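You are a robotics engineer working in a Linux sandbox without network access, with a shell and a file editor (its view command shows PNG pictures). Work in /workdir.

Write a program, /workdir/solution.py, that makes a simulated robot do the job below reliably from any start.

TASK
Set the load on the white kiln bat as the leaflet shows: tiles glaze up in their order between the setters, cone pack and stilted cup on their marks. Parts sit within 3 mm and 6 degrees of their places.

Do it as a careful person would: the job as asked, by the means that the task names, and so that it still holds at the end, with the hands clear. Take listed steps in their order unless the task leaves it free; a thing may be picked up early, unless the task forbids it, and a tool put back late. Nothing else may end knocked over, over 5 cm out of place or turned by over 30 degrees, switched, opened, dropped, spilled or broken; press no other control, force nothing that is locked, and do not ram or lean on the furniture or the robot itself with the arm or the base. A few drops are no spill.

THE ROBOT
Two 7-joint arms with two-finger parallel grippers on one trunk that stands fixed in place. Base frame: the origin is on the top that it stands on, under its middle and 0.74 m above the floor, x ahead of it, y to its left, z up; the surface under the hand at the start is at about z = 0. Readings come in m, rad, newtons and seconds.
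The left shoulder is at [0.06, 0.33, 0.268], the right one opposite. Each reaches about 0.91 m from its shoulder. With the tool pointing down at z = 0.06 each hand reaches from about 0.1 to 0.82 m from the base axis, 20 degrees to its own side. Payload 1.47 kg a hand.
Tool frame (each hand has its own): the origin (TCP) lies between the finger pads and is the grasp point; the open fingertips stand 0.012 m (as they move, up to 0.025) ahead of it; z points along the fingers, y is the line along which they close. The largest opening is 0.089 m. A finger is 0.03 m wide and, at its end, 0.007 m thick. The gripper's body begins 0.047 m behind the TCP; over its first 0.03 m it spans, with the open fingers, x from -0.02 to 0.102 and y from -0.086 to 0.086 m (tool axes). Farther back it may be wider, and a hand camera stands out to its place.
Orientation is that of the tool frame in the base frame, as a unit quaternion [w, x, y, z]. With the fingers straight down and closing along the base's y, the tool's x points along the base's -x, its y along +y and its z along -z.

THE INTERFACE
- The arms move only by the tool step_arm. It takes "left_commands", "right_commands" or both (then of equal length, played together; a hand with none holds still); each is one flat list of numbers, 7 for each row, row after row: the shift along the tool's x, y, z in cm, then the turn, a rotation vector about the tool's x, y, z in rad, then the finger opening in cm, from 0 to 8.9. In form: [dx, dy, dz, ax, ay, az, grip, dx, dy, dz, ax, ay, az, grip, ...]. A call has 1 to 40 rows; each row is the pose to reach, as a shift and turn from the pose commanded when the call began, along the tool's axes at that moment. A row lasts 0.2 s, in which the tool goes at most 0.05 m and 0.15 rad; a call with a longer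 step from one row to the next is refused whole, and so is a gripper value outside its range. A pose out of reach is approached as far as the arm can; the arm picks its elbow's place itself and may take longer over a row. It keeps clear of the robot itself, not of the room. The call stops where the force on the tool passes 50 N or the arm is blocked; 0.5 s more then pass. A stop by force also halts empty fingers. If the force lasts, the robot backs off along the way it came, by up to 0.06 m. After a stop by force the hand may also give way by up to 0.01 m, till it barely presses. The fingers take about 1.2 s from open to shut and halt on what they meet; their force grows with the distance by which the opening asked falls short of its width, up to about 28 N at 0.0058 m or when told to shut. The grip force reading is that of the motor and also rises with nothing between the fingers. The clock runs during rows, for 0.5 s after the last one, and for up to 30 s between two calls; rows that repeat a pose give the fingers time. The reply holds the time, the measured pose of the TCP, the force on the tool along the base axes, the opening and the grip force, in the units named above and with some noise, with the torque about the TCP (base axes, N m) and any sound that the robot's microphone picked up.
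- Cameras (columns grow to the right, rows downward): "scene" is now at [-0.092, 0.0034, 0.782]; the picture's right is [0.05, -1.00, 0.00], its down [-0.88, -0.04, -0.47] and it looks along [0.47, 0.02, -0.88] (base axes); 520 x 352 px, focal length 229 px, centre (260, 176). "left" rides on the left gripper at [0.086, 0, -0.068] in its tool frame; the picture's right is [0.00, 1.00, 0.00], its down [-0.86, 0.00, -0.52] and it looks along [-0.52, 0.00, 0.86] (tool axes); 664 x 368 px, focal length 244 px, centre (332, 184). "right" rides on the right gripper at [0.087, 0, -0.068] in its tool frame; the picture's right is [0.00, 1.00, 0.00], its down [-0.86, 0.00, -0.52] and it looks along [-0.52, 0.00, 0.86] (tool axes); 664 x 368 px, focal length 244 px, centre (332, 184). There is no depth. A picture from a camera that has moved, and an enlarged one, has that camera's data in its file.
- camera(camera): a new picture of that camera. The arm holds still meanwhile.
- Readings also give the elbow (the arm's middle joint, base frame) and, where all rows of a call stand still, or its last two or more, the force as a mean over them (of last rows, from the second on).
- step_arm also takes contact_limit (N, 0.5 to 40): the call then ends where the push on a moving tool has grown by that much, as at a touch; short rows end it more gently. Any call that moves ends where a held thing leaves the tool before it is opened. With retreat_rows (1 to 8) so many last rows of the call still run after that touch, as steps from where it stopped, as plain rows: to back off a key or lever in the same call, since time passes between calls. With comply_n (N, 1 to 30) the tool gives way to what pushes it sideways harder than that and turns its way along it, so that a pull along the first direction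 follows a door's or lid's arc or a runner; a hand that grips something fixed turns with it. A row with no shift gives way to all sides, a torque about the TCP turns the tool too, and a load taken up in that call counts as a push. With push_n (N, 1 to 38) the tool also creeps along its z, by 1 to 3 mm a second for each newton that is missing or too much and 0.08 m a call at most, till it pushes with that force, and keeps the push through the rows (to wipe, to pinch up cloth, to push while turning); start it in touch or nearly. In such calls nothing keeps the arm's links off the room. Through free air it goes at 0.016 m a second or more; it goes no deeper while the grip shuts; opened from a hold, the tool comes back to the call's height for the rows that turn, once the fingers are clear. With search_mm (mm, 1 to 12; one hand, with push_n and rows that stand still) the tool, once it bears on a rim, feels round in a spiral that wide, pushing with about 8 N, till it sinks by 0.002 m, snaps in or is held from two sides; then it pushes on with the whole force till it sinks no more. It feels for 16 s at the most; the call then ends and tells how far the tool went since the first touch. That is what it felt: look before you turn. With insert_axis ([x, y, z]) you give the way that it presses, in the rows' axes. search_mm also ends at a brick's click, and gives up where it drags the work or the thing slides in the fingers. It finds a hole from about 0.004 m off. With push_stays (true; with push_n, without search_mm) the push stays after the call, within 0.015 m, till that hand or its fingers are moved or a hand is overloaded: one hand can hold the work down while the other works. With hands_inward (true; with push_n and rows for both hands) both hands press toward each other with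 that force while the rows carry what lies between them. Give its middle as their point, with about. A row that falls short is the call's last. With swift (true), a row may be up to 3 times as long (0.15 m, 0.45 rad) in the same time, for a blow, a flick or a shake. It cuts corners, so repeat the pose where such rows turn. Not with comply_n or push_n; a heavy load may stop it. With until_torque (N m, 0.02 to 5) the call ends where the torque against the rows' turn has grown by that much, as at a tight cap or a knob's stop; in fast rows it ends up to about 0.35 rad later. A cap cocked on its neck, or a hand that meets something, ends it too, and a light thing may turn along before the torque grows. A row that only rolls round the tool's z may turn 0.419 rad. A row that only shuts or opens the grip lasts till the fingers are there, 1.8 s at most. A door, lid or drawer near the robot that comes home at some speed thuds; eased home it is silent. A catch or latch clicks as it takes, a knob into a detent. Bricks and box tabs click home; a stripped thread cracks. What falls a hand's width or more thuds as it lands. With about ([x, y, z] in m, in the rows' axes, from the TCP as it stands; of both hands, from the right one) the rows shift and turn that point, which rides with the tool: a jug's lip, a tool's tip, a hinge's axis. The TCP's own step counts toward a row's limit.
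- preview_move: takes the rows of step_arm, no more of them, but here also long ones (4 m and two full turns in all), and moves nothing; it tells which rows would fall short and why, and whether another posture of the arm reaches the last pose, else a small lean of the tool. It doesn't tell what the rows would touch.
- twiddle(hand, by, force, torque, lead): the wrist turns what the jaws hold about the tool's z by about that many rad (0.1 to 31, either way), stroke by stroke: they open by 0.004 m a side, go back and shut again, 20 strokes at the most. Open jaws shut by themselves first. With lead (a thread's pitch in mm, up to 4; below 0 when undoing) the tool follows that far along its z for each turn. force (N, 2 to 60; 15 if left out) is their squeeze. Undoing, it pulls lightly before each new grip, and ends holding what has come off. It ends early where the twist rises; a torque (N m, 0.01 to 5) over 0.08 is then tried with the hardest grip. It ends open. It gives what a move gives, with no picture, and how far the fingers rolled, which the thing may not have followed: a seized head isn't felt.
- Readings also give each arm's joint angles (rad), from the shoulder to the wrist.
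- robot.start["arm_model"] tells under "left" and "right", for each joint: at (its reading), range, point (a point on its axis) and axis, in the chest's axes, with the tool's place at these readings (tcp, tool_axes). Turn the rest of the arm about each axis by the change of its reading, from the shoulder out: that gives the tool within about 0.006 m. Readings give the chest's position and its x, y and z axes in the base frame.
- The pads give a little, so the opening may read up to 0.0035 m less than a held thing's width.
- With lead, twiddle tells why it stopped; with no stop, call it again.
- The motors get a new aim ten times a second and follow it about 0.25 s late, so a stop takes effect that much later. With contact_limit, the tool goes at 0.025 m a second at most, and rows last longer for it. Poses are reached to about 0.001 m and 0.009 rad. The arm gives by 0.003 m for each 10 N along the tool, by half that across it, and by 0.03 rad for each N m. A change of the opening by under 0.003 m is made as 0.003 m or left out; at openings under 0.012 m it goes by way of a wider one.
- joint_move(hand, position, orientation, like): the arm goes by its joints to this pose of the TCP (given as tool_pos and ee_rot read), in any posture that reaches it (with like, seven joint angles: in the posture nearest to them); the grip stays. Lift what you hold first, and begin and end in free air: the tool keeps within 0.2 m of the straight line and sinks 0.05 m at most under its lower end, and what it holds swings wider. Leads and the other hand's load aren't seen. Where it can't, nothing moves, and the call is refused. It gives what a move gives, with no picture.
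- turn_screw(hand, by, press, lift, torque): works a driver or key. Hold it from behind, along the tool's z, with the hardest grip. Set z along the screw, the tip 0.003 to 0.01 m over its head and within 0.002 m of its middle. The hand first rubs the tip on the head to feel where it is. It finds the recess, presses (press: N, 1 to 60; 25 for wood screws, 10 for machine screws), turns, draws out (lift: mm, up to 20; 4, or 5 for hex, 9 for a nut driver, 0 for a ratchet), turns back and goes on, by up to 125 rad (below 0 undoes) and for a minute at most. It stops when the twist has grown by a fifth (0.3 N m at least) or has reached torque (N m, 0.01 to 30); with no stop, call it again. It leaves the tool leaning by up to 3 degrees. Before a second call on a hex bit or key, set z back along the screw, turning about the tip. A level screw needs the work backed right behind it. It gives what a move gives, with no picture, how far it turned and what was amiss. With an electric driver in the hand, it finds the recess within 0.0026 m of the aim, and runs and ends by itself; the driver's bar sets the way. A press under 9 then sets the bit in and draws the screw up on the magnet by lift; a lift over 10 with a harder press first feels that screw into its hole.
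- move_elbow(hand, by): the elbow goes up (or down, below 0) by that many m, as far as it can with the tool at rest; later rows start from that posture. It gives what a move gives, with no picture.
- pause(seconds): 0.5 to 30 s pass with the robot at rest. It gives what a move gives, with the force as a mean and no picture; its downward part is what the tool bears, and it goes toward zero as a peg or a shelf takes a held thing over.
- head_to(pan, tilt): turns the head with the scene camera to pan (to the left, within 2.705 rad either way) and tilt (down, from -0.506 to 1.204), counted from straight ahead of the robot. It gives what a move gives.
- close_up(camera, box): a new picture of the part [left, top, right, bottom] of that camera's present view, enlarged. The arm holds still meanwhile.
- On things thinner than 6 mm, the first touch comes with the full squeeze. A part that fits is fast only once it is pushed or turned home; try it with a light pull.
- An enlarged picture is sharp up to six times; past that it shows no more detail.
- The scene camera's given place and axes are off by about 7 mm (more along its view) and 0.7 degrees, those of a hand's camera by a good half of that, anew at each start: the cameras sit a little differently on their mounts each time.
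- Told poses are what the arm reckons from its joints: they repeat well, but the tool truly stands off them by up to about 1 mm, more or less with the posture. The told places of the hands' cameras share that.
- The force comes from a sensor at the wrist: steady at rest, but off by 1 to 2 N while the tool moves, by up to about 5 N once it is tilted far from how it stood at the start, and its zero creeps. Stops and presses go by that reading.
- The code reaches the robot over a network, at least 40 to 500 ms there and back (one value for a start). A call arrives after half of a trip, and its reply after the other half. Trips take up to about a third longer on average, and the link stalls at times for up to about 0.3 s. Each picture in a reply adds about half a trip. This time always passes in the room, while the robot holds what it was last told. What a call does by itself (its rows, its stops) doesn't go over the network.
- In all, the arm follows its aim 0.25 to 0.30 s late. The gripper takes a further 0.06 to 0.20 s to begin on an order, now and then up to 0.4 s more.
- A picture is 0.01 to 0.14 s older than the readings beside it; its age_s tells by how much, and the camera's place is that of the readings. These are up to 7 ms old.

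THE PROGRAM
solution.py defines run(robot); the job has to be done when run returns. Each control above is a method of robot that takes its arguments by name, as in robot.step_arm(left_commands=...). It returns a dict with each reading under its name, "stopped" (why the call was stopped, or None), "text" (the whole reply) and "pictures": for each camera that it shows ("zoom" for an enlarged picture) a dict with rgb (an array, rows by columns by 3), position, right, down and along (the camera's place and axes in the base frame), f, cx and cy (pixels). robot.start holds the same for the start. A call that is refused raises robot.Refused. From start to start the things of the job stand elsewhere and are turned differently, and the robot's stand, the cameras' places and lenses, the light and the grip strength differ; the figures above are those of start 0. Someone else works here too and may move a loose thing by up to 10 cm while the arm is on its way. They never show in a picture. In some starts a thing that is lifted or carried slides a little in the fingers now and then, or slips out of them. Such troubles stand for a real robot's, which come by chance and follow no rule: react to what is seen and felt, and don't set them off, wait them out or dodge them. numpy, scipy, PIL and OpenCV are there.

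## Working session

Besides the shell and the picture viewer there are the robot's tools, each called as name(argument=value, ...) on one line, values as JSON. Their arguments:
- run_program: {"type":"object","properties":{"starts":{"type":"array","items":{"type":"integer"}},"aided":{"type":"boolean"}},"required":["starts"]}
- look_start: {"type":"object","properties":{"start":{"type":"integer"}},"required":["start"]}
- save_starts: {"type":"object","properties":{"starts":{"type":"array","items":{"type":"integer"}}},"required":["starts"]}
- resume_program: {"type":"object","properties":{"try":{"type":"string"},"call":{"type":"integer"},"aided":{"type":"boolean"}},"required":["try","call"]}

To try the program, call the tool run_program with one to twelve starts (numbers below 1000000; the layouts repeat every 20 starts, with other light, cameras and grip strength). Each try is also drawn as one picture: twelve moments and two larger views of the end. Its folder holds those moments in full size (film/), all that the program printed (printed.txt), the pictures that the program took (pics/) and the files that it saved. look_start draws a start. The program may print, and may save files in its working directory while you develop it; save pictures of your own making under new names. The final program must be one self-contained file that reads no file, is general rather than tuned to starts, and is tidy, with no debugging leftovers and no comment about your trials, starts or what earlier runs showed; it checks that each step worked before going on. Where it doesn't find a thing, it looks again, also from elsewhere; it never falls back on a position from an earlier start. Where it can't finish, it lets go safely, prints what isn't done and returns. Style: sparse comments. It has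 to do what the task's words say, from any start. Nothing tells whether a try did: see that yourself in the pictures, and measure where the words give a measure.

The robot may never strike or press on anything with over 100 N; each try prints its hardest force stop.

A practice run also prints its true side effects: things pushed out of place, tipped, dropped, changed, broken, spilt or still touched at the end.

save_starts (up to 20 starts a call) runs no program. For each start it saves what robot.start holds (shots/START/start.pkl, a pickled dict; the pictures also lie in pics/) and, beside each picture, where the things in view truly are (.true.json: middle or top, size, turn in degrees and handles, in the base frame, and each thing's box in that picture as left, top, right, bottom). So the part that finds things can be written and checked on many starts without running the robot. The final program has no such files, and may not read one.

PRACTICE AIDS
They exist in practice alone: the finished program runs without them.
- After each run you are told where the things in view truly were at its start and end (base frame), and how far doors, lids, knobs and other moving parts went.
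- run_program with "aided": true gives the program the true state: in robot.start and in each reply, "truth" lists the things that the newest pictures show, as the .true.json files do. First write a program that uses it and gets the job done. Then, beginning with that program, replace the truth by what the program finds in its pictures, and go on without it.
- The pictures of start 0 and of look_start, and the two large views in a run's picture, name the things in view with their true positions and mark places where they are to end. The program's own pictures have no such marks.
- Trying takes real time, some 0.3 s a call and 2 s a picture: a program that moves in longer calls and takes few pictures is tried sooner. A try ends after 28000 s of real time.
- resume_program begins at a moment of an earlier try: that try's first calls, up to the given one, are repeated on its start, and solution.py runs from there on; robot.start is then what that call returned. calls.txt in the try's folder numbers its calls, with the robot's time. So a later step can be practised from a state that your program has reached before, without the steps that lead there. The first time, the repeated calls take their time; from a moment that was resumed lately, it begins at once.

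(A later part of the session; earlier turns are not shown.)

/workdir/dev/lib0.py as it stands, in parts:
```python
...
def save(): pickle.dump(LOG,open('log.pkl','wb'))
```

View /workdir/pics/m1.png

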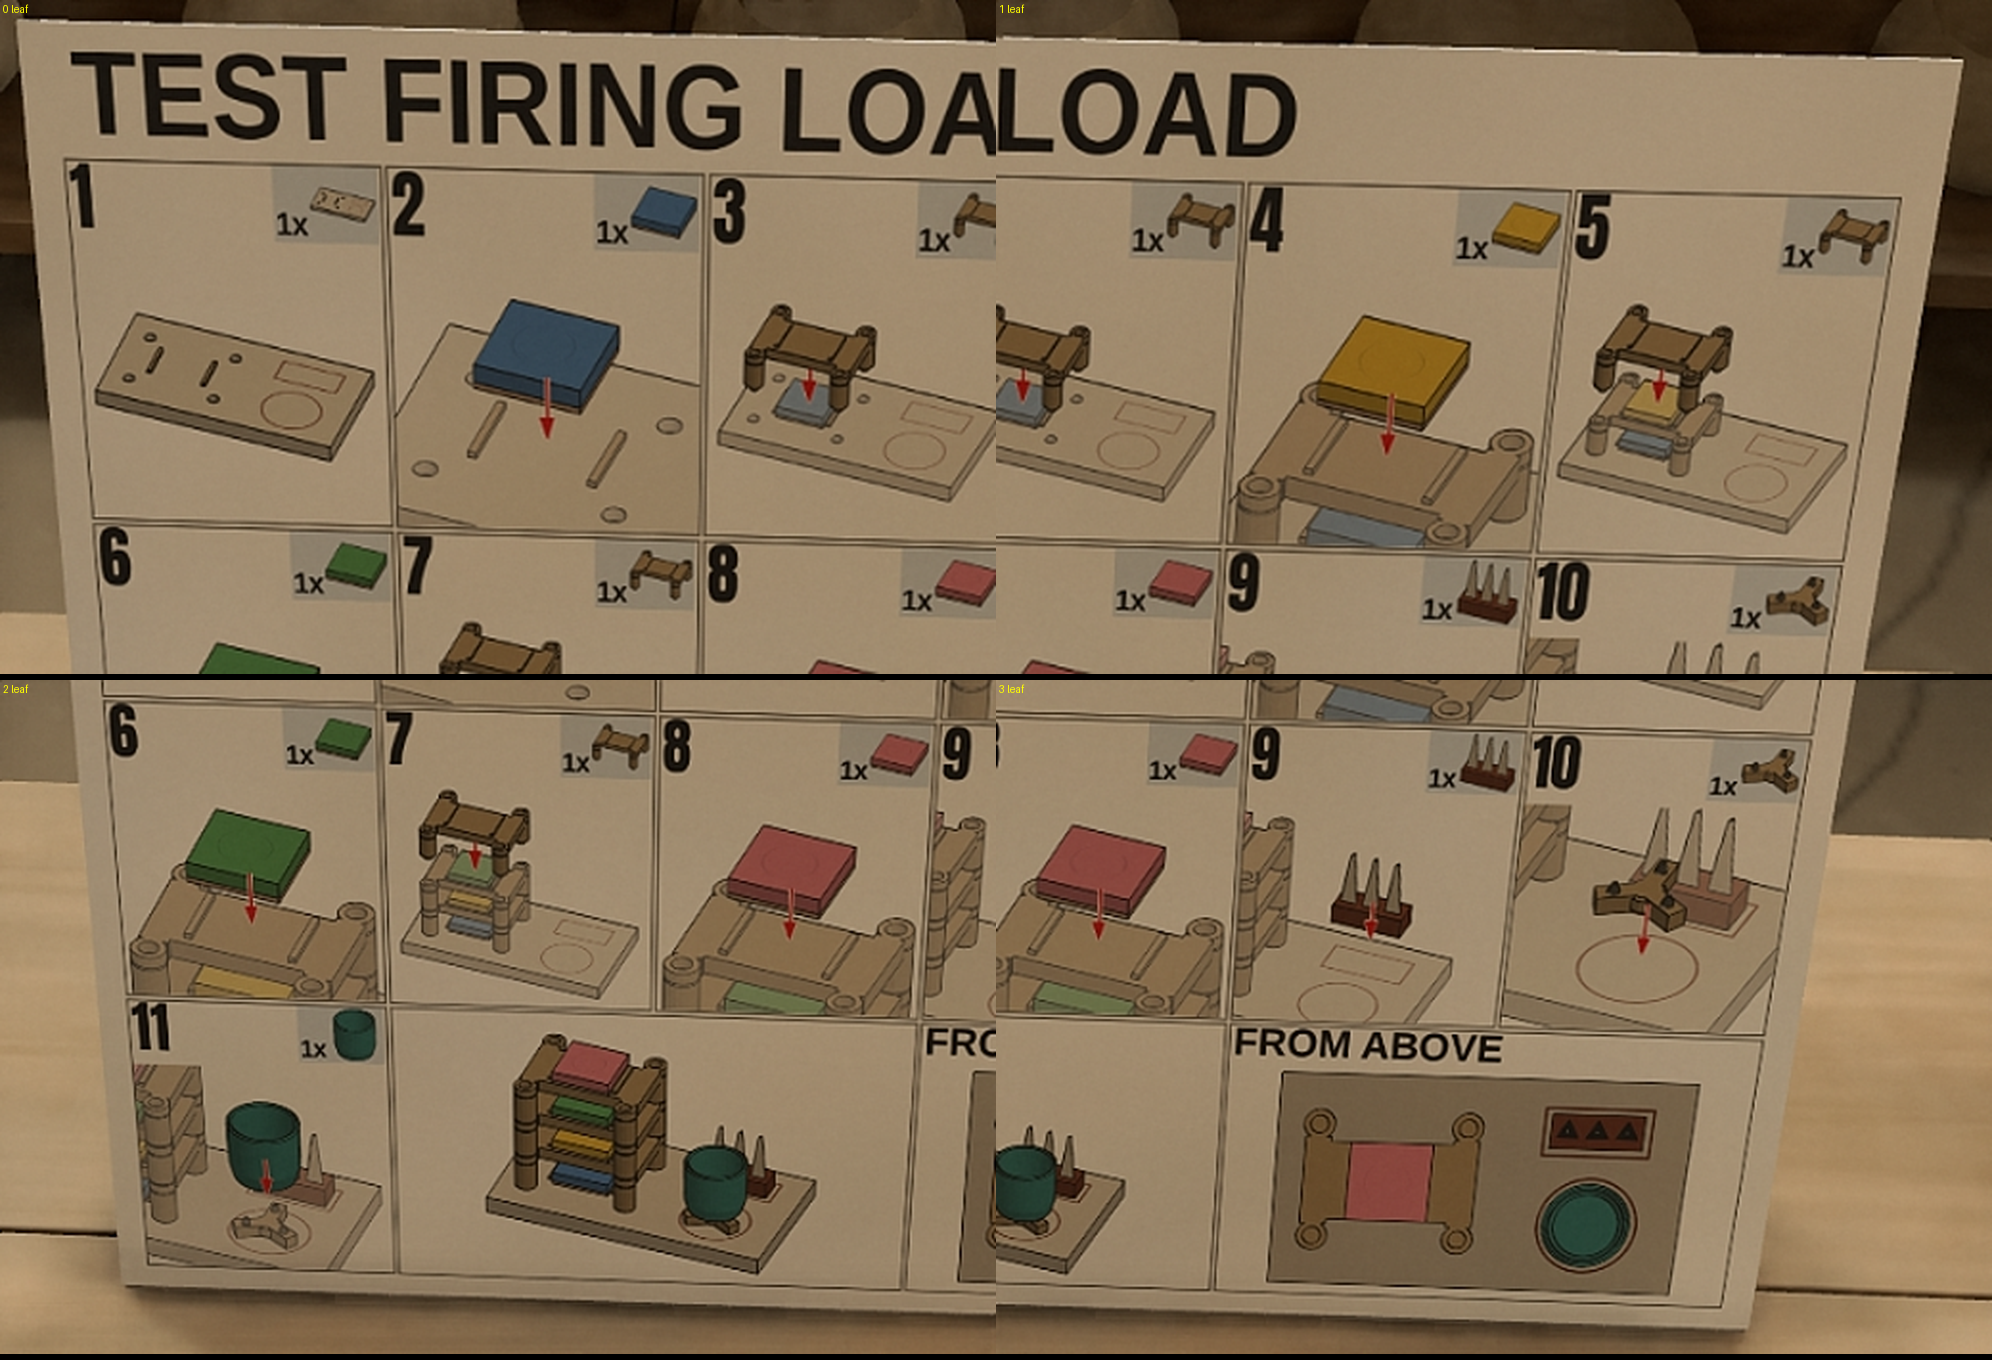

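View /workdir/pics/m.png

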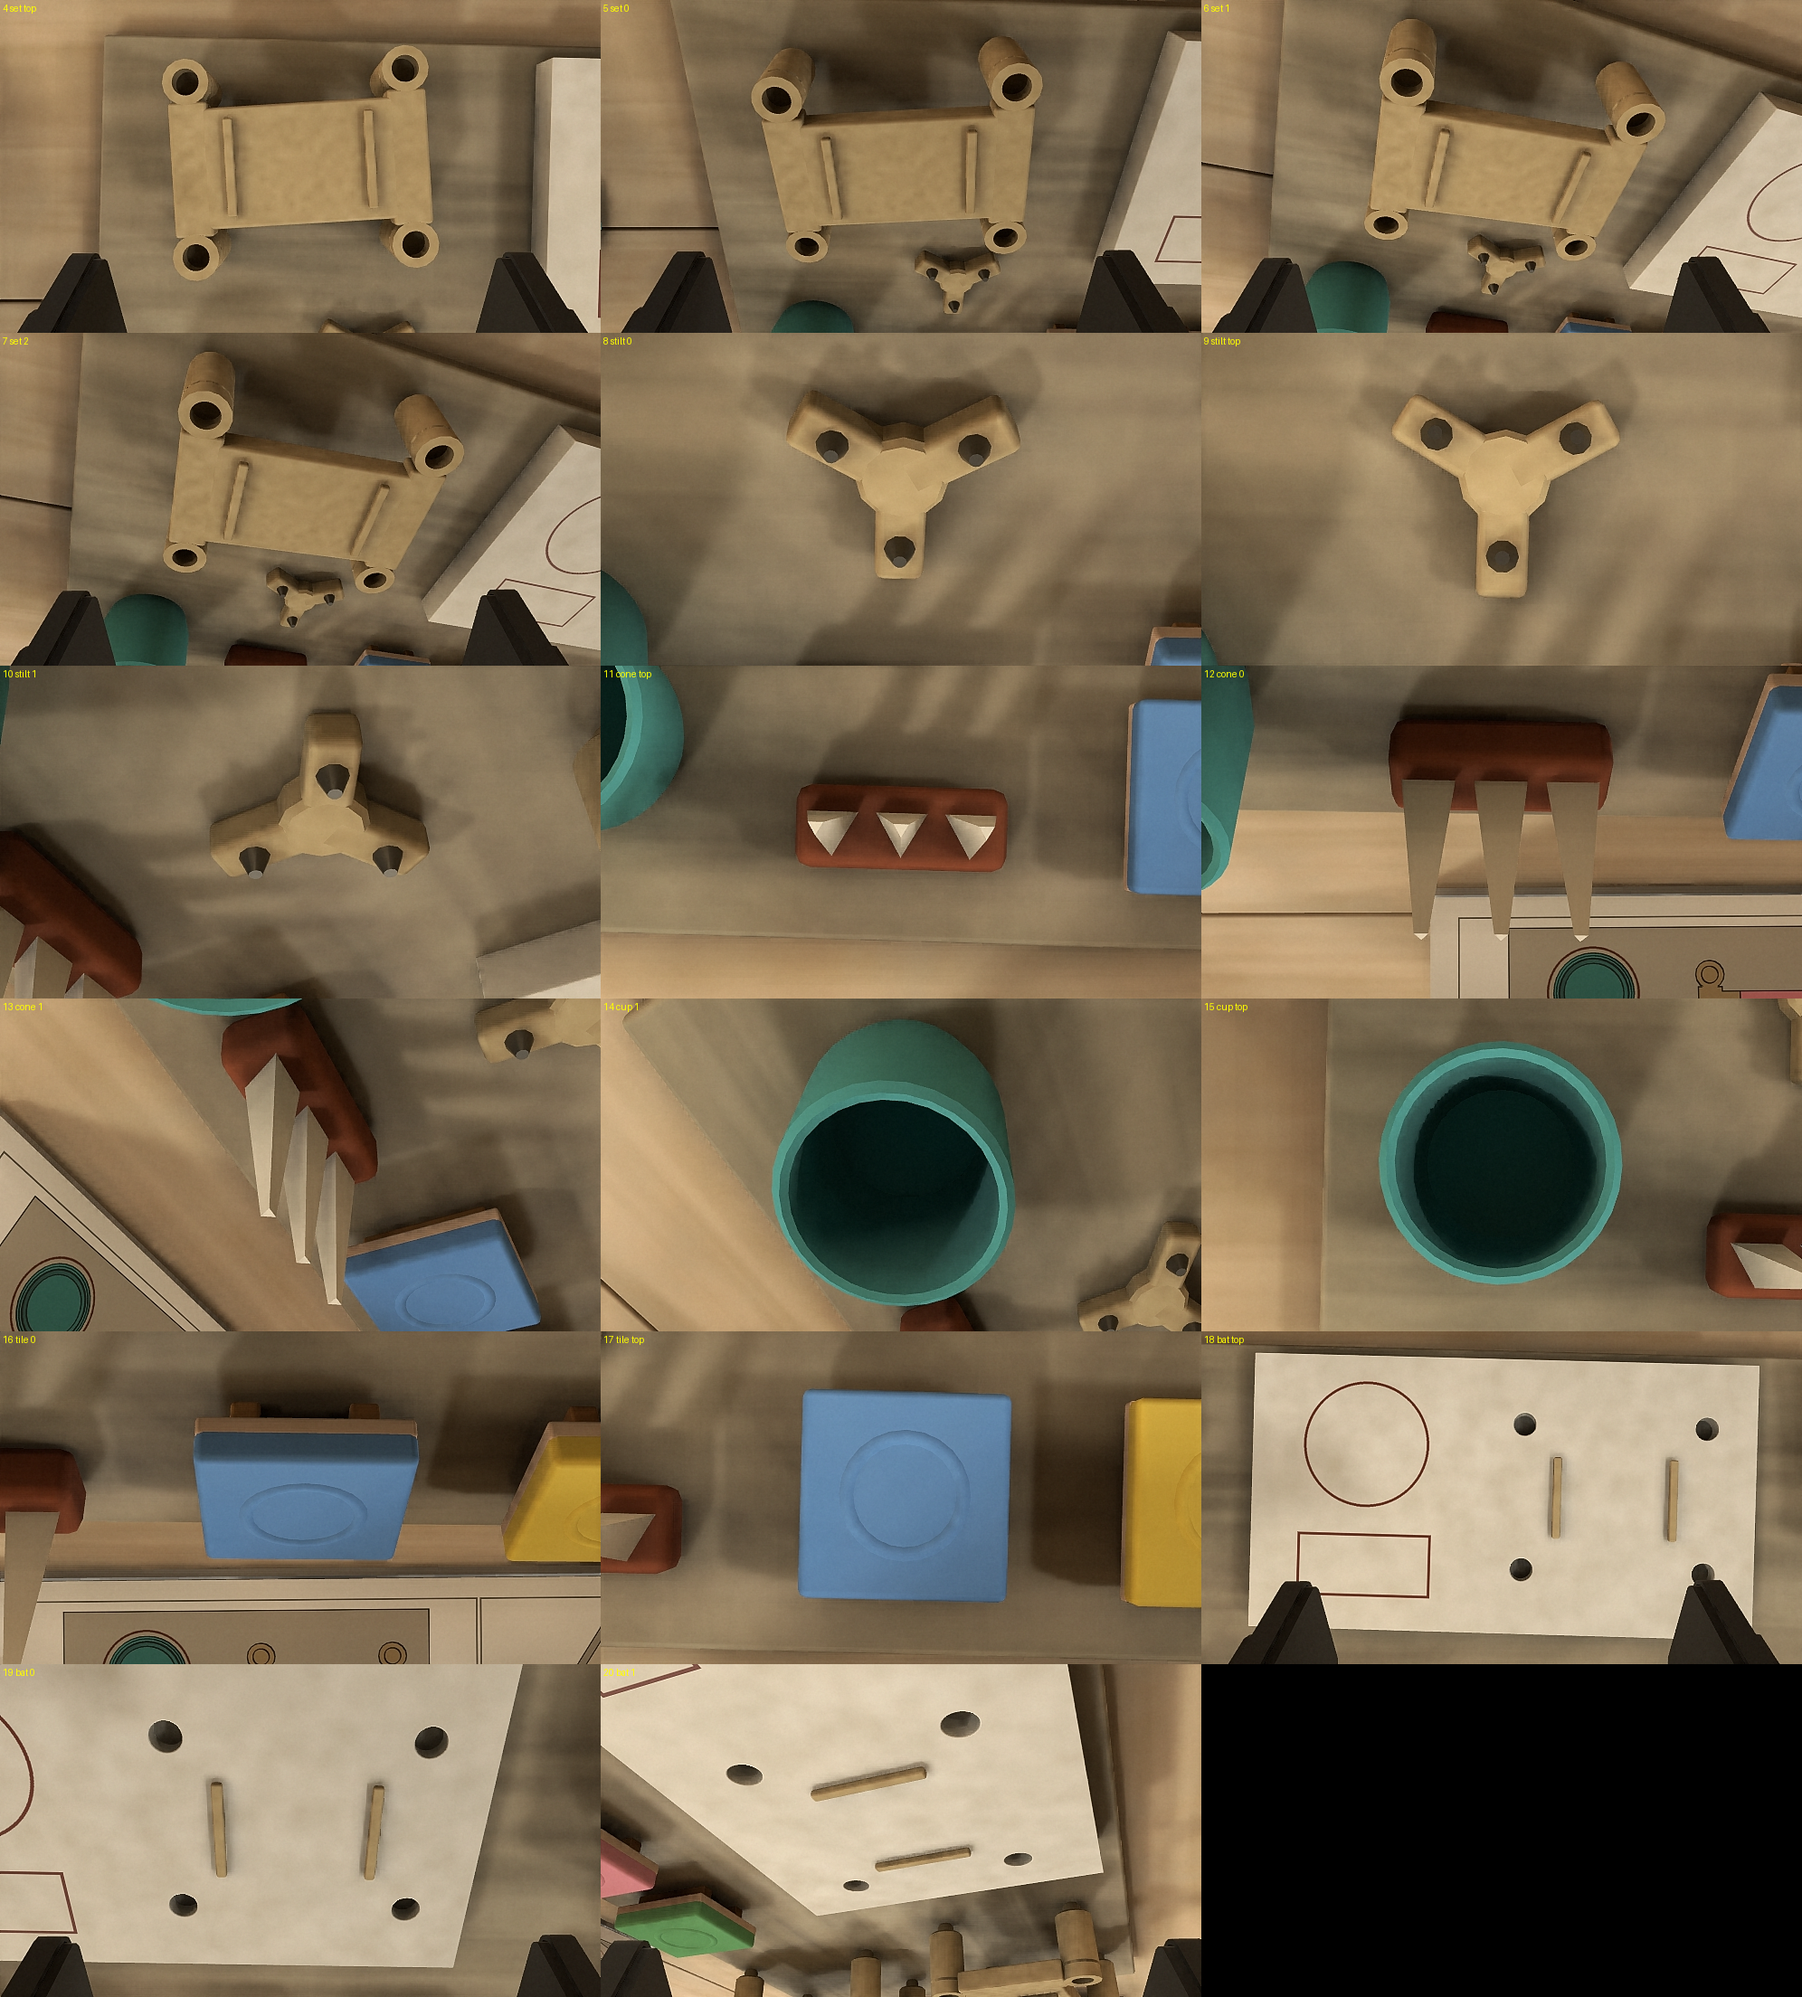

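```bash
cd /workdir; cat > dev/kin.py <<'E'
import numpy as np, pickle
from scipy.spatial.transform import Rotation as Ro
def rot(v):
    t=np.linalg.norm(v)
    if t<1e-12: return np.eye(3)
    k=np.asarray(v)/t; K=np.array([[0,-k[2],k[1]],[k[2],0,-k[0]],[-k[1],k[0],0]])
    return np.eye(3)+np.sin(t)*K+(1-np.cos(t))*K@K
class Chain:
    def __init__(s,start,h):
        m=start['arm_model'][h]; c=np.array(start['chest position'])
        s.at=np.array(m['at']); s.lim=np.array(m['range']); s.pt=np.array(m['point'])+c
        s.ax=np.array(m['axis']); s.ax/=np.linalg.norm(s.ax,axis=1)[:,None]
        s.tcp=np.array(m['tcp'])+c; s.R=np.array(m['tool_axes']).T
    def fk(s,q):
        R=np.eye(3); t=np.zeros(3); P=[];A=[]
        for i in range(7):
            P.append(R@s.pt[i]+t); A.append(R@s.ax[i])
            Q=rot(s.ax[i]*(q[i]-s.at[i])); t=t+R@(s.pt[i]-Q@s.pt[i]); R=R@Q
        return R@s.tcp+t,R@s.R,np.array(P),np.array(A)
if __name__=='__main__':
    np.set_printoptions(precision=3,suppress=True)
    for st in (0,10,18):
      d=pickle.load(open(f'shots/{st}/start.pkl','rb'))
      for h in('left','right'):
        c=Chain(d,h); print(st,h,c.at, d[h+'_ee_rot'])
        if st==0:
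          for q in ([0]*7,[0,0,0,1.57,0,1.57,0],[0.5,0,0,1.57,0,1.57,0],[0,0.3,0,1.57,0,1.57,0.3]):
            p,R,P,A=c.fk(np.array(q)); print(h,q,p,R.round(2).tolist(),P.round(3).tolist())
E
python3 dev/kin.py
```

```text
0 left [ 1.075 -0.514 -0.413  2.119 -0.199  1.501 -2.417] [0.0, 0.0, 1.0, 0.0]
left [0, 0, 0, 0, 0, 0, 0] [-0.041  0.33   1.15 ] [[-1.0, 0.0, 0.0], [-0.0, -1.0, -0.0], [0.0, -0.0, 1.0]] [[0.06, 0.33, 0.268], [0.06, 0.33, 0.268], [0.06, 0.33, 0.561], [0.113, 0.33, 0.561], [0.035, 0.33, 0.903], [0.035, 0.33, 0.903], [-0.041, 0.33, 1.0]]
left [0, 0, 0, 1.57, 0, 1.57, 0] [0.531 0.33  0.392] [[1.0, 0.0, 0.0], [0.0, -1.0, 0.0], [0.0, -0.0, -1.0]] [[0.06, 0.33, 0.268], [0.06, 0.33, 0.268], [0.06, 0.33, 0.561], [0.113, 0.33, 0.561], [0.455, 0.33, 0.639], [0.455, 0.33, 0.639], [0.531, 0.33, 0.542]]
left [0.5, 0, 0, 1.57, 0, 1.57, 0] [0.474 0.104 0.392] [[0.88, -0.48, 0.0], [-0.48, -0.88, -0.0], [0.0, -0.0, -1.0]] [[0.06, 0.33, 0.268], [0.06, 0.33, 0.268], [0.06, 0.33, 0.561], [0.106, 0.305, 0.561], [0.407, 0.141, 0.639], [0.407, 0.141, 0.639], [0.474, 0.104, 0.542]]
left [0, 0.3, 0, 1.57, 0, 1.57, 0.3] [0.547 0.33  0.247] [[0.91, 0.28, -0.29], [0.3, -0.96, 0.0], [-0.28, -0.09, -0.96]] [[0.06, 0.33, 0.268], [0.06, 0.33, 0.268], [0.147, 0.33, 0.548], [0.197, 0.33, 0.532], [0.547, 0.33, 0.505], [0.547, 0.33, 0.505], [0.591, 0.33, 0.39]]
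0 right [ 1.068 -0.574 -0.43   2.23  -0.23   1.447 -2.412] [0.0, 0.0, 1.0, 0.0]
right [0, 0, 0, 0, 0, 0, 0] [-0.041 -0.33   1.15 ] [[-1.0, -0.0, 0.0], [0.0, -1.0, -0.0], [0.0, -0.0, 1.0]] [[0.06, -0.33, 0.268], [0.06, -0.33, 0.268], [0.06, -0.33, 0.561], [0.113, -0.33, 0.561], [0.035, -0.33, 0.904], [0.035, -0.33, 0.904], [-0.041, -0.33, 1.001]]
right [0, 0, 0, 1.57, 0, 1.57, 0] [ 0.531 -0.33   0.392] [[1.0, -0.0, 0.0], [-0.0, -1.0, 0.0], [0.0, -0.0, -1.0]] [[0.06, -0.33, 0.268], [0.06, -0.33, 0.268], [0.06, -0.33, 0.561], [0.113, -0.33, 0.561], [0.455, -0.33, 0.639], [0.455, -0.33, 0.639], [0.531, -0.33, 0.542]]
right [0.5, 0, 0, 1.57, 0, 1.57, 0] [ 0.474 -0.104  0.392] [[0.88, 0.48, 0.0], [0.48, -0.88, 0.0], [0.0, -0.0, -1.0]] [[0.06, -0.33, 0.268], [0.06, -0.33, 0.268], [0.06, -0.33, 0.561], [0.106, -0.305, 0.561], [0.407, -0.141, 0.639], [0.407, -0.141, 0.639], [0.474, -0.104, 0.542]]
right [0, 0.3, 0, 1.57, 0, 1.57, 0.3] [ 0.547 -0.33   0.247] [[0.91, -0.28, -0.29], [-0.3, -0.96, 0.0], [-0.28, 0.09, -0.96]] [[0.06, -0.33, 0.268], [0.06, -0.33, 0.268], [0.147, -0.33, 0.548], [0.197, -0.33, 0.532], [0.547, -0.33, 0.505], [0.547, -0.33, 0.505], [0.591, -0.33, 0.39]]
10 left [ 0.613 -0.164  0.081  1.86   0.014  1.443 -2.451] [0.001, 0.0, 1.0, -0.001]
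10 right [-1.551 -0.306  0.536  2.162  0.164  1.248  2.051] [0.001, -0.002, 1.0, 0.0]
18 left [-1.037 -0.593  0.634  2.213  0.341  1.435  2.603] [0.0, 0.0, 1.0, 0.0]
18 right [ 0.424  0.081  0.23   1.635 -0.019  1.427 -2.485] [0.0, 0.0, 1.0, 0.0]
```

```bash
cd /workdir; cat > dev/meas.py <<'E'
import pickle,sys,numpy as np,cv2
from PIL import Image,ImageDraw
def proj(p,X):
    d=np.asarray(X)-p['position']; z=d@p['along']
    return np.stack([p['cx']+p['f']*(d@p['right'])/z,p['cy']+p['f']*(d@p['down'])/z],-1)
def ortho(p,c,yaw,z,hx,hy,res):
    xs=np.arange(-hx,hx,res)+res/2; ys=np.arange(hy,-hy,-res)-res/2
    X,Y=np.meshgrid(xs,ys); a=np.radians(yaw)
    W=np.stack([c[0]+X*np.cos(a)-Y*np.sin(a),c[1]+X*np.sin(a)+Y*np.cos(a),np.full_like(X,z)],-1)
    uv=proj(p,W).astype(np.float32)-0.5
    return cv2.remap(p['rgb'],uv[...,0],uv[...,1],cv2.INTER_CUBIC)
def grid(im,hx,hy,res,step=0.01):
    im=Image.fromarray(im); d=ImageDraw.Draw(im,'RGBA')
    for x in np.arange(-int(hx/step),int(hx/step)+1):
        u=(x*step+hx)/res-.5; d.line([u,0,u,im.height],fill=(0,255,255,70)); d.text((u+1,1),str(int(round(x*step*1000))),fill=(255,255,0))
    for y in np.arange(-int(hy/step),int(hy/step)+1):
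        v=(hy-y*step)/res-.5; d.line([0,v,im.width,v],fill=(0,255,255,70)); d.text((1,v+1),str(int(round(y*step*1000))),fill=(255,255,0))
    return im
if __name__=='__main__':
    L=pickle.load(open('runs/004_start0/log.pkl','rb'))
    W=Image.new('RGB',(1900,1800))
    W.paste(grid(ortho(L[18]['pic'],[0.257,0.033],-92,0.028,0.14,0.08,0.0002),0.14,0.08,0.0002),(0,0))
    W.paste(grid(ortho(L[4]['pic'],[0.234,-0.206],-87,0.057,0.065,0.055,0.000125),0.065,0.055,0.000125),(0,810))
    W.paste(grid(ortho(L[9]['pic'],[0.332,-0.174],-92,0.021,0.04,0.04,0.0001),0.04,0.04,0.0001),(1060,810))
    W.paste(grid(ortho(L[11]['pic'],[0.401,-0.176],-92,0.028,0.035,0.02,0.00014),0.035,0.02,0.00014),(1400,0))
    W.paste(grid(ortho(L[15]['pic'],[0.375,-0.26],-92,0.060,0.035,0.035,0.00014),0.035,0.035,0.00014),(1400,300))
    W.save('pics/m.png')
E
python3 dev/meas.py
```

```text
(no output)
```

View /workdir/pics/m.png

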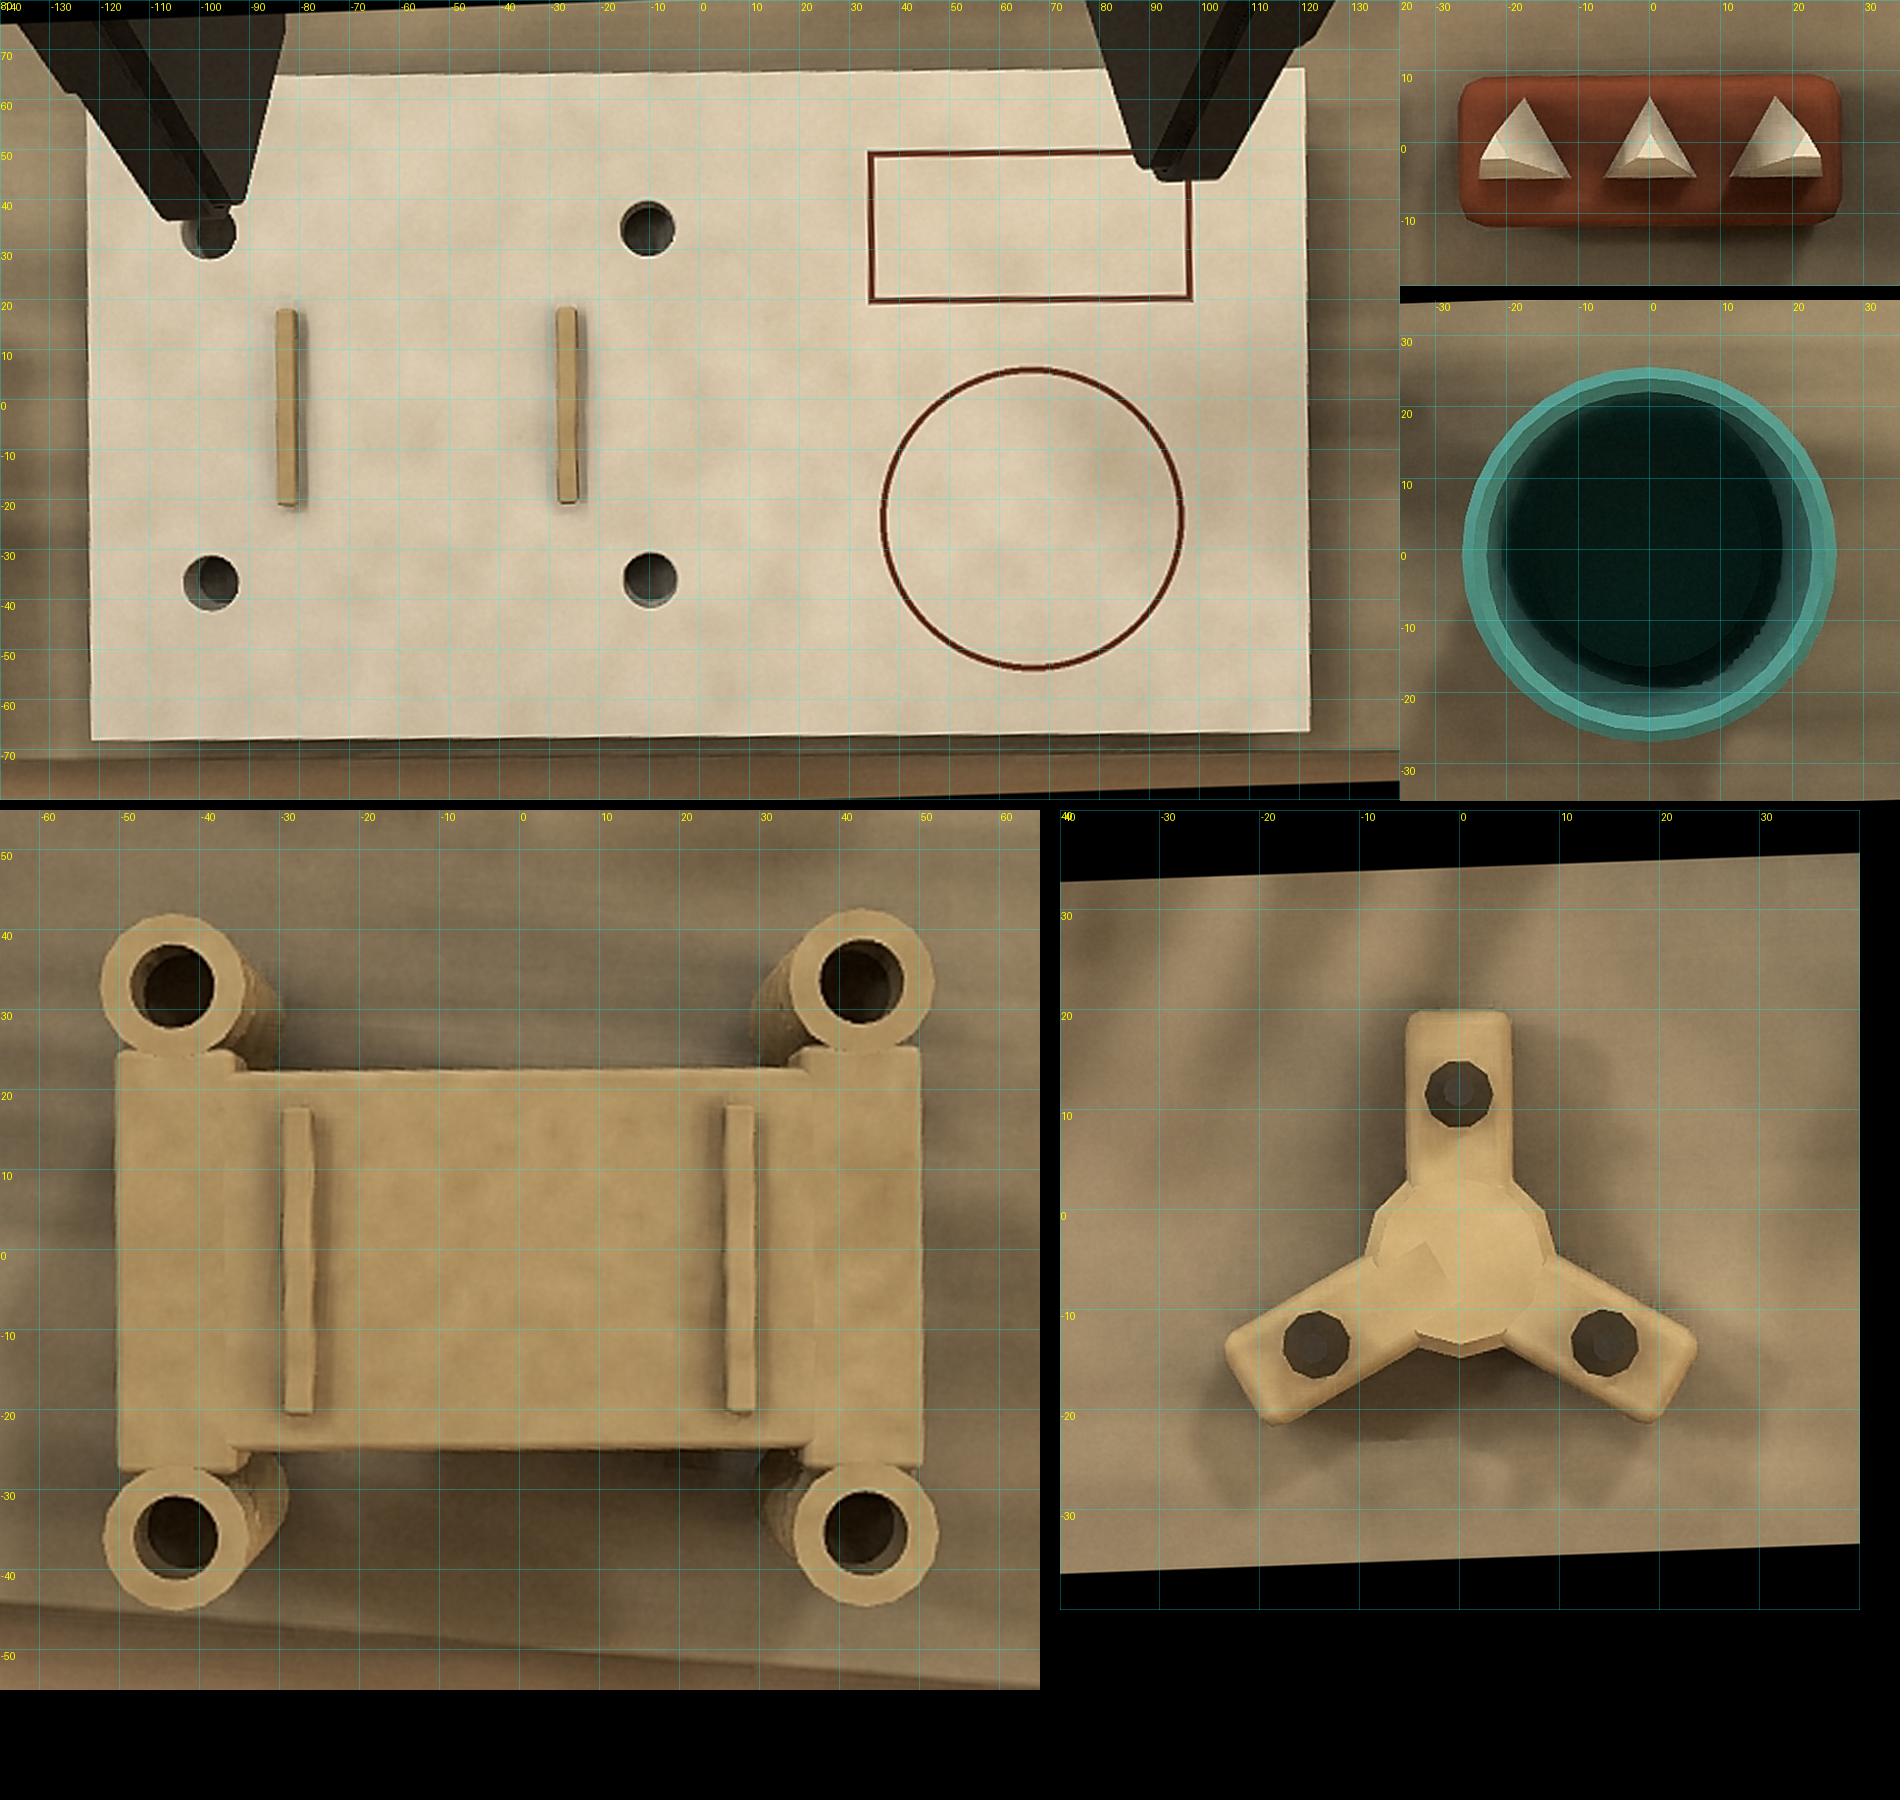

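```bash
cd /workdir; cat > dev/lib1.py <<'E'
import numpy as np, pickle
from scipy.spatial.transform import Rotation as Ro
np.set_printoptions(precision=4,suppress=True,linewidth=200)
def quat2R(q): return Ro.from_quat([q[1],q[2],q[3],q[0]]).as_matrix()
def Rz(a): return Ro.from_rotvec([0,0,a]).as_matrix()
def wrap(a): return (a+np.pi)%(2*np.pi)-np.pi
def tool(psi,pitch=0): return Rz(psi)@np.diag([1.,-1,-1])@Ro.from_rotvec([0,-pitch,0]).as_matrix()
def tip(g): return 0.012+np.sqrt(0.055**2-(0.0355-(0.0889-g)/2)**2)-0.042
BASE={'left':np.array([0.06,0.33]),'right':np.array([0.06,-0.33])}
LOG=[]
class Bot:
    def __init__(s,robot):
        s.r=robot; s.last=robot.start
        s.grip={h:s.last[h+'_finger_gap'] for h in('left','right')}
    def pose(s,h): return np.array(s.last[h+'_tool_pos']),quat2R(s.last[h+'_ee_rot'])
    def az(s,h,p): d=np.array(p[:2])-BASE[h]; return np.arctan2(d[1],d[0])
    def rows(s,h,poses,**kw):
        p0,R0=s.pose(h); rows=[]
        for p,R in poses:
            rows+=list(R0.T@(p-p0)*100)+list(Ro.from_matrix(R0.T@R).as_rotvec())+[min(8.9,s.grip[h]*100)]
        s.last=s.r.step_arm(**{h+'_commands':[float(x) for x in rows]},**kw)
        q,Q=s.pose(h); p,R=poses[-1]
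        print(f"{s.last['time_s']} {h[0]}",np.round(p,4),'err',np.round((q-p)*1000,1),np.round(Ro.from_matrix(Q@R.T).as_rotvec(),3),s.last['stopped'],s.last[h+'_force'],s.last[h+'_finger_gap'],s.last[h+'_grasp_force'],s.last[h+'_joint angles'])
    def move(s,h,p,R,grip=None,v=0.04,w=0.12,hold=1,**kw):
        p=np.array(p,float)
        if grip is not None: s.grip[h]=grip
        for _ in range(3):
            p0,R0=s.pose(h)
            a0=np.arctan2(-R0[1,1],-R0[0,1])-np.pi/2; a1=np.arctan2(-R[1,1],-R[0,1])-np.pi/2
            a0=s.az(h,p0)+wrap(a0-s.az(h,p0)); a1=s.az(h,p)+wrap(a1-s.az(h,p))
            T0=Rz(-a0)@R0; T1=Rz(-a1)@R; tv=Ro.from_matrix(T1@T0.T).as_rotvec()
            n=int(max(1,np.ceil(np.linalg.norm(p-p0)/v),np.ceil((abs(a1-a0)+np.linalg.norm(tv))/w)))
            ts=list(np.arange(1,n+1)/n)+[1]*hold
            P=[(p0+(p-p0)*t,Rz(a0+(a1-a0)*t)@Ro.from_rotvec(tv*t).as_matrix()@T0) for t in ts]
            s.rows(h,P[:22] if n>22 else P,**kw)
            if n<=22 or s.last['stopped']: break
        return s.last
    def gripto(s,h,g):
        s.grip[h]=g; s.rows(h,[s.pose(h)]*2)
    def shot(s,h,tag,pt=None,half=None,box=None):
        if pt is None and box is None:
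            r=s.r.camera(camera=h); p=r['pictures'][h]
        else:
            if box is None:
                q,Q=s.pose(h)
                c=q+Q@[0.086,0,-0.068]; al=Q@[-.517,0,.856]; dn=Q@[-.856,0,-.517]; rt=Q@[0,1,0]
                d=np.array(pt)-c; z=d@al; u=332+244*d@rt/z; v=184+244*d@dn/z; hh=half*244/z; hw=hh*664/368
                box=[max(0,u-hw),max(0,v-hh),min(664,u+hw),min(368,v+hh)]
            r=s.r.close_up(camera=h,box=[int(round(b)) for b in box]); p=r['pictures']['zoom']
        LOG.append(dict(tag=tag,hand=h,pic=p,truth=r.get('truth'),read={k:v for k,v in s.last.items() if k not in('pictures','truth','arm_model')}))
        return p
    def aim(s,h,pt,dist,psi,pitch):
        R=tool(psi,pitch); al=R@[-.517,0,.856]
        c=np.array(pt)-dist*al
        return s.move(h,c-R@[0.086,0,-0.068],R)
def save(): pickle.dump(LOG,open('log.pkl','wb'))
E
cat dev/lib1.py > solution.py; cat >> solution.py <<'E'
def run(robot):
    b=Bot(robot); h='right'; D=np.radians
    b.move('left',[0.33,0.3,0.33],tool(D(90)))
    show=np.array([0.33,-0.08,0.24])
    b.aim('left',show+[0,0,-0.02],0.22,D(90),1.027)
    for k in range(3): b.move(h,show,tool(0))
    b.shot('left','grip side',pt=show+[0,0,0.06],half=0.1)
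    for k in range(3): b.move(h,show,tool(D(-90)))
    b.shot('left','grip open',pt=show+[0,0,0.06],half=0.1)
    b.gripto(h,0.045)
    b.shot('left','grip 45',pt=show+[0,0,0.06],half=0.1)
    b.gripto(h,0.089)
    for tag,xy,psi,w,ztip,half in [('tile',[0.393,-0.091],-92,0.05,0.022,0.03),('setter',[0.234,-0.206],-87,0.0486,0.038,0.045),
            ('cone',[0.401,-0.176],-92,0.022,0.014,0.04),('stilt',[0.3335,-0.174],-92,0.04,0.0135,0.025),('cup',[0.375,-0.26],-92,0.052,0.036,0.04)]:
        R=tool(D(psi)); z=ztip+tip(w)
        b.move(h,[*xy,0.14],R,grip=w+0.016)
        b.move(h,[*xy,z+0.03],R); b.move(h,[*xy,z+0.03],R)
        b.move(h,[*xy,z],R,contact_limit=5)
        b.shot(h,tag+' pre')
        b.gripto(h,w-0.008)
        b.move(h,[*xy,0.2],R)
        b.shot(h,tag+' held')
        b.move(h,show,tool(D(-90)))
        b.shot('left',tag+' a',pt=show+[0,0,-0.02],half=half)
        b.move(h,show,tool(D(0)))
        b.shot('left',tag+' b',pt=show+[0,0,-0.02],half=half)
        b.move(h,show+[0,0,0.08],tool(D(-60)))
        b.shot('left',tag+' c',pt=show+[0,0,0.06],half=half)
        b.move(h,[*xy,0.2],R)
        b.move(h,[*xy,z+0.01],R); b.move(h,[*xy,z+0.01],R)
        b.move(h,[*xy,z-0.003],R,v=0.002,contact_limit=3)
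        print(b.last['text'])
        b.gripto(h,w+0.016)
        b.move(h,[*xy,0.14],R)
    save()
E
```

```text
(no output)
```

run_program(starts=[0], aided=true)

```text
start 0: the program ran to its end; ended at 202 s after 115 calls; force stops 0; side effects: none; picture: runs/005_start0/film.png
truly, at the start (base frame, m): test kiln bat middle [0.257, 0.033, 0.022], turned -92.0 degrees; blue unfired tile middle [0.393, -0.091, 0.026], turned -92.0 degrees; tile setter middle [0.248, 0.274, 0.035], turned -88.0 degrees; yellow unfired tile middle [0.395, -0.011, 0.026], turned -92.0 degrees; tile setter middle [0.389, 0.292, 0.035], turned -177.0 degrees; green unfired tile middle [0.4, 0.149, 0.026], turned -92.0 degrees; tile setter middle [0.234, -0.206, 0.035], turned -87.0 degrees; pink unfired tile middle [0.398, 0.069, 0.026], turned -92.0 degrees; witness cone pack middle [0.401, -0.176, 0.041], turned -92.0 degrees; three point stilt middle [0.332, -0.174, 0.02], turned -92.0 degrees; teal unfired cup middle [0.375, -0.26, 0.036], turned -92.0 degrees; kiln load ware board middle [0.309, 0.032, 0.01], turned -92.0 degrees; kiln load leaflet middle [0.581, 0.011, 0.133], turned -89.0 degrees; teal t-shirt middle [0.268, -0.465, 0.035], its own corners (two of the hem, then the upper outer ends) [[0.188, -0.459, 0.002], [0.267, -0.439, 0.001], [0.286, -0.563, 0.001], [0.208, -0.392, 0.003]], the middle of its top edge [0.361, -0.517, 0.002], 18% lying open
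truly, at the end (base frame, m): test kiln bat middle [0.257, 0.033, 0.022], turned -92.0 degrees; blue unfired tile middle [0.394, -0.091, 0.026], turned -92.0 degrees; tile setter middle [0.248, 0.274, 0.035], turned -88.0 degrees; yellow unfired tile middle [0.395, -0.011, 0.026], turned -92.0 degrees; tile setter middle [0.389, 0.292, 0.035], turned -177.0 degrees; green unfired tile middle [0.4, 0.149, 0.026], turned -92.0 degrees; tile setter middle [0.235, -0.206, 0.035], turned -87.0 degrees; pink unfired tile middle [0.398, 0.069, 0.026], turned -92.0 degrees; witness cone pack middle [0.401, -0.176, 0.041], turned -92.0 degrees; three point stilt middle [0.333, -0.175, 0.02], turned -93.0 degrees; teal unfired cup middle [0.375, -0.261, 0.036], turned -92.0 degrees; kiln load ware board middle [0.309, 0.032, 0.01], turned -92.0 degrees; teal t-shirt middle [0.268, -0.465, 0.035], its own corners (two of the hem, then the upper outer ends) [[0.188, -0.459, 0.002], [0.267, -0.439, 0.001], [0.286, -0.563, 0.001], [0.208, -0.392, 0.003]], the middle of its top edge [0.361, -0.517, 0.002], 18% lying open; kiln load leaflet middle [0.581, 0.011, 0.133], turned -89.0 degrees
   ] None [0.0, -0.1, -0.1] 0.0507 27.5 [0.089, -0.424, 0.586, 2.351, 0.248, 1.159, 2.103]
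186.8 r [ 0.33 -0.08  0.24] err [ 0.5 -1.   0.4] [ 0.002  0.002 -0.006] None [0.0, 0.0, -0.1] 0.0507 27.3 [0.356, -0.375, 0.346, 2.354, 0.14, 1.147, 0.628]
190.1 r [ 0.33 -0.08  0.32] err [-0.4  0.4 -0.2] [-0.003 -0.001  0.007] None [0.0, -0.1, 0.0] 0.0507 28.0 [0.164, -0.435, 0.473, 2.147, 0.194, 1.389, 1.604]
193.0 r [ 0.375 -0.26   0.2  ] err [-1.2 -0.5  0.2] [ 0.    -0.     0.001] None [0.0, 0.3, 0.0] 0.0507 27.7 [-0.061, -0.499, 0.257, 2.578, 0.141, 1.054, 1.702]
195.0 r [ 0.375  -0.26    0.0683] err [-0.5  0.7  0. ] [-0.    -0.003 -0.008] None [0.0, 0.0, 0.2] 0.0507 27.3 [-0.087, -0.185, 0.328, 2.763, 0.112, 0.555, 1.752]
196.2 r [ 0.375  -0.26    0.0683] err [ 1.  -0.3 -0.2] [-0.    -0.003  0.001] None [-0.1, 0.0, 0.1] 0.0507 27.3 [-0.089, -0.182, 0.325, 2.761, 0.108, 0.555, 1.742]
198.6 r [ 0.375  -0.26    0.0553] err [-0.2 -0.5  2.7] [0.    0.003 0.004] stopped in row 7 (right hand): the force on the tool changed by as much as was asked; the commanded pose now lies on the row's line, as far along as the tool got [0.3, -0.1, 0.8] 0.0507 27.4 [-0.094, -0.147, 0.33, 2.766, 0.096, 0.518, 1.751]
time_s: 198.6
left_tool_pos: [0.329, 0.0375, 0.2568]
left_ee_rot: [0.347, 0.617, 0.616, -0.345]
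left_force: [-1.2, 1.5, 1.0]
left_wrist_torque: [0.04, -0.08, 0.13]
left_finger_gap: 0.0888
left_grasp_force: 0.0
left_joint angles: [0.225, -0.538, 0.194, 2.714, 1.37, 1.023, 1.14]
left_elbow: [-0.0448, 0.3439, 0.546]
right_tool_pos: [0.3748, -0.2605, 0.058]
right_ee_rot: [-0.001, -0.696, 0.718, 0.001]
right_force: [0.3, -0.1, 0.8]
right_wrist_torque: [0.0, 0.0, 0.0]
right_finger_gap: 0.0507
right_grasp_force: 27.4
right_joint angles: [-0.094, -0.147, 0.33, 2.766, 0.096, 0.518, 1.751]
right_elbow: [0.0679, -0.3139, 0.5651]
right joints allow a turn about the tool's z of: [1.396, -4.887]
chest position: [0.0001, -0.0, 0.268]
chest axes: [[1.0, 0.0, 0.0], [0.0, 1.0, 0.0], [0.0, 0.0, 1.0]]
head pan, tilt: [0.049, 1.084]
stopped in row 7 (right hand): the force on the tool changed by as much as was asked; the commanded pose now lies on the row's line, as far along as the tool got
200.3 r [ 0.3748 -0.2605  0.058 ] err [-0.1  0.   0. ] [0. 0. 0.] None [0.1, 0.0, 0.6] 0.0681 0.0 [-0.094, -0.147, 0.33, 2.766, 0.096, 0.518, 1.751]
202.1 r [ 0.375 -0.26   0.14 ] err [ 0.6 -0.1  0.7] [0.    0.003 0.001] None [-0.2, 0.1, 0.5] 0.0681 0.1 [-0.072, -0.389, 0.291, 2.679, 0.147, 0.845, 1.705]
```

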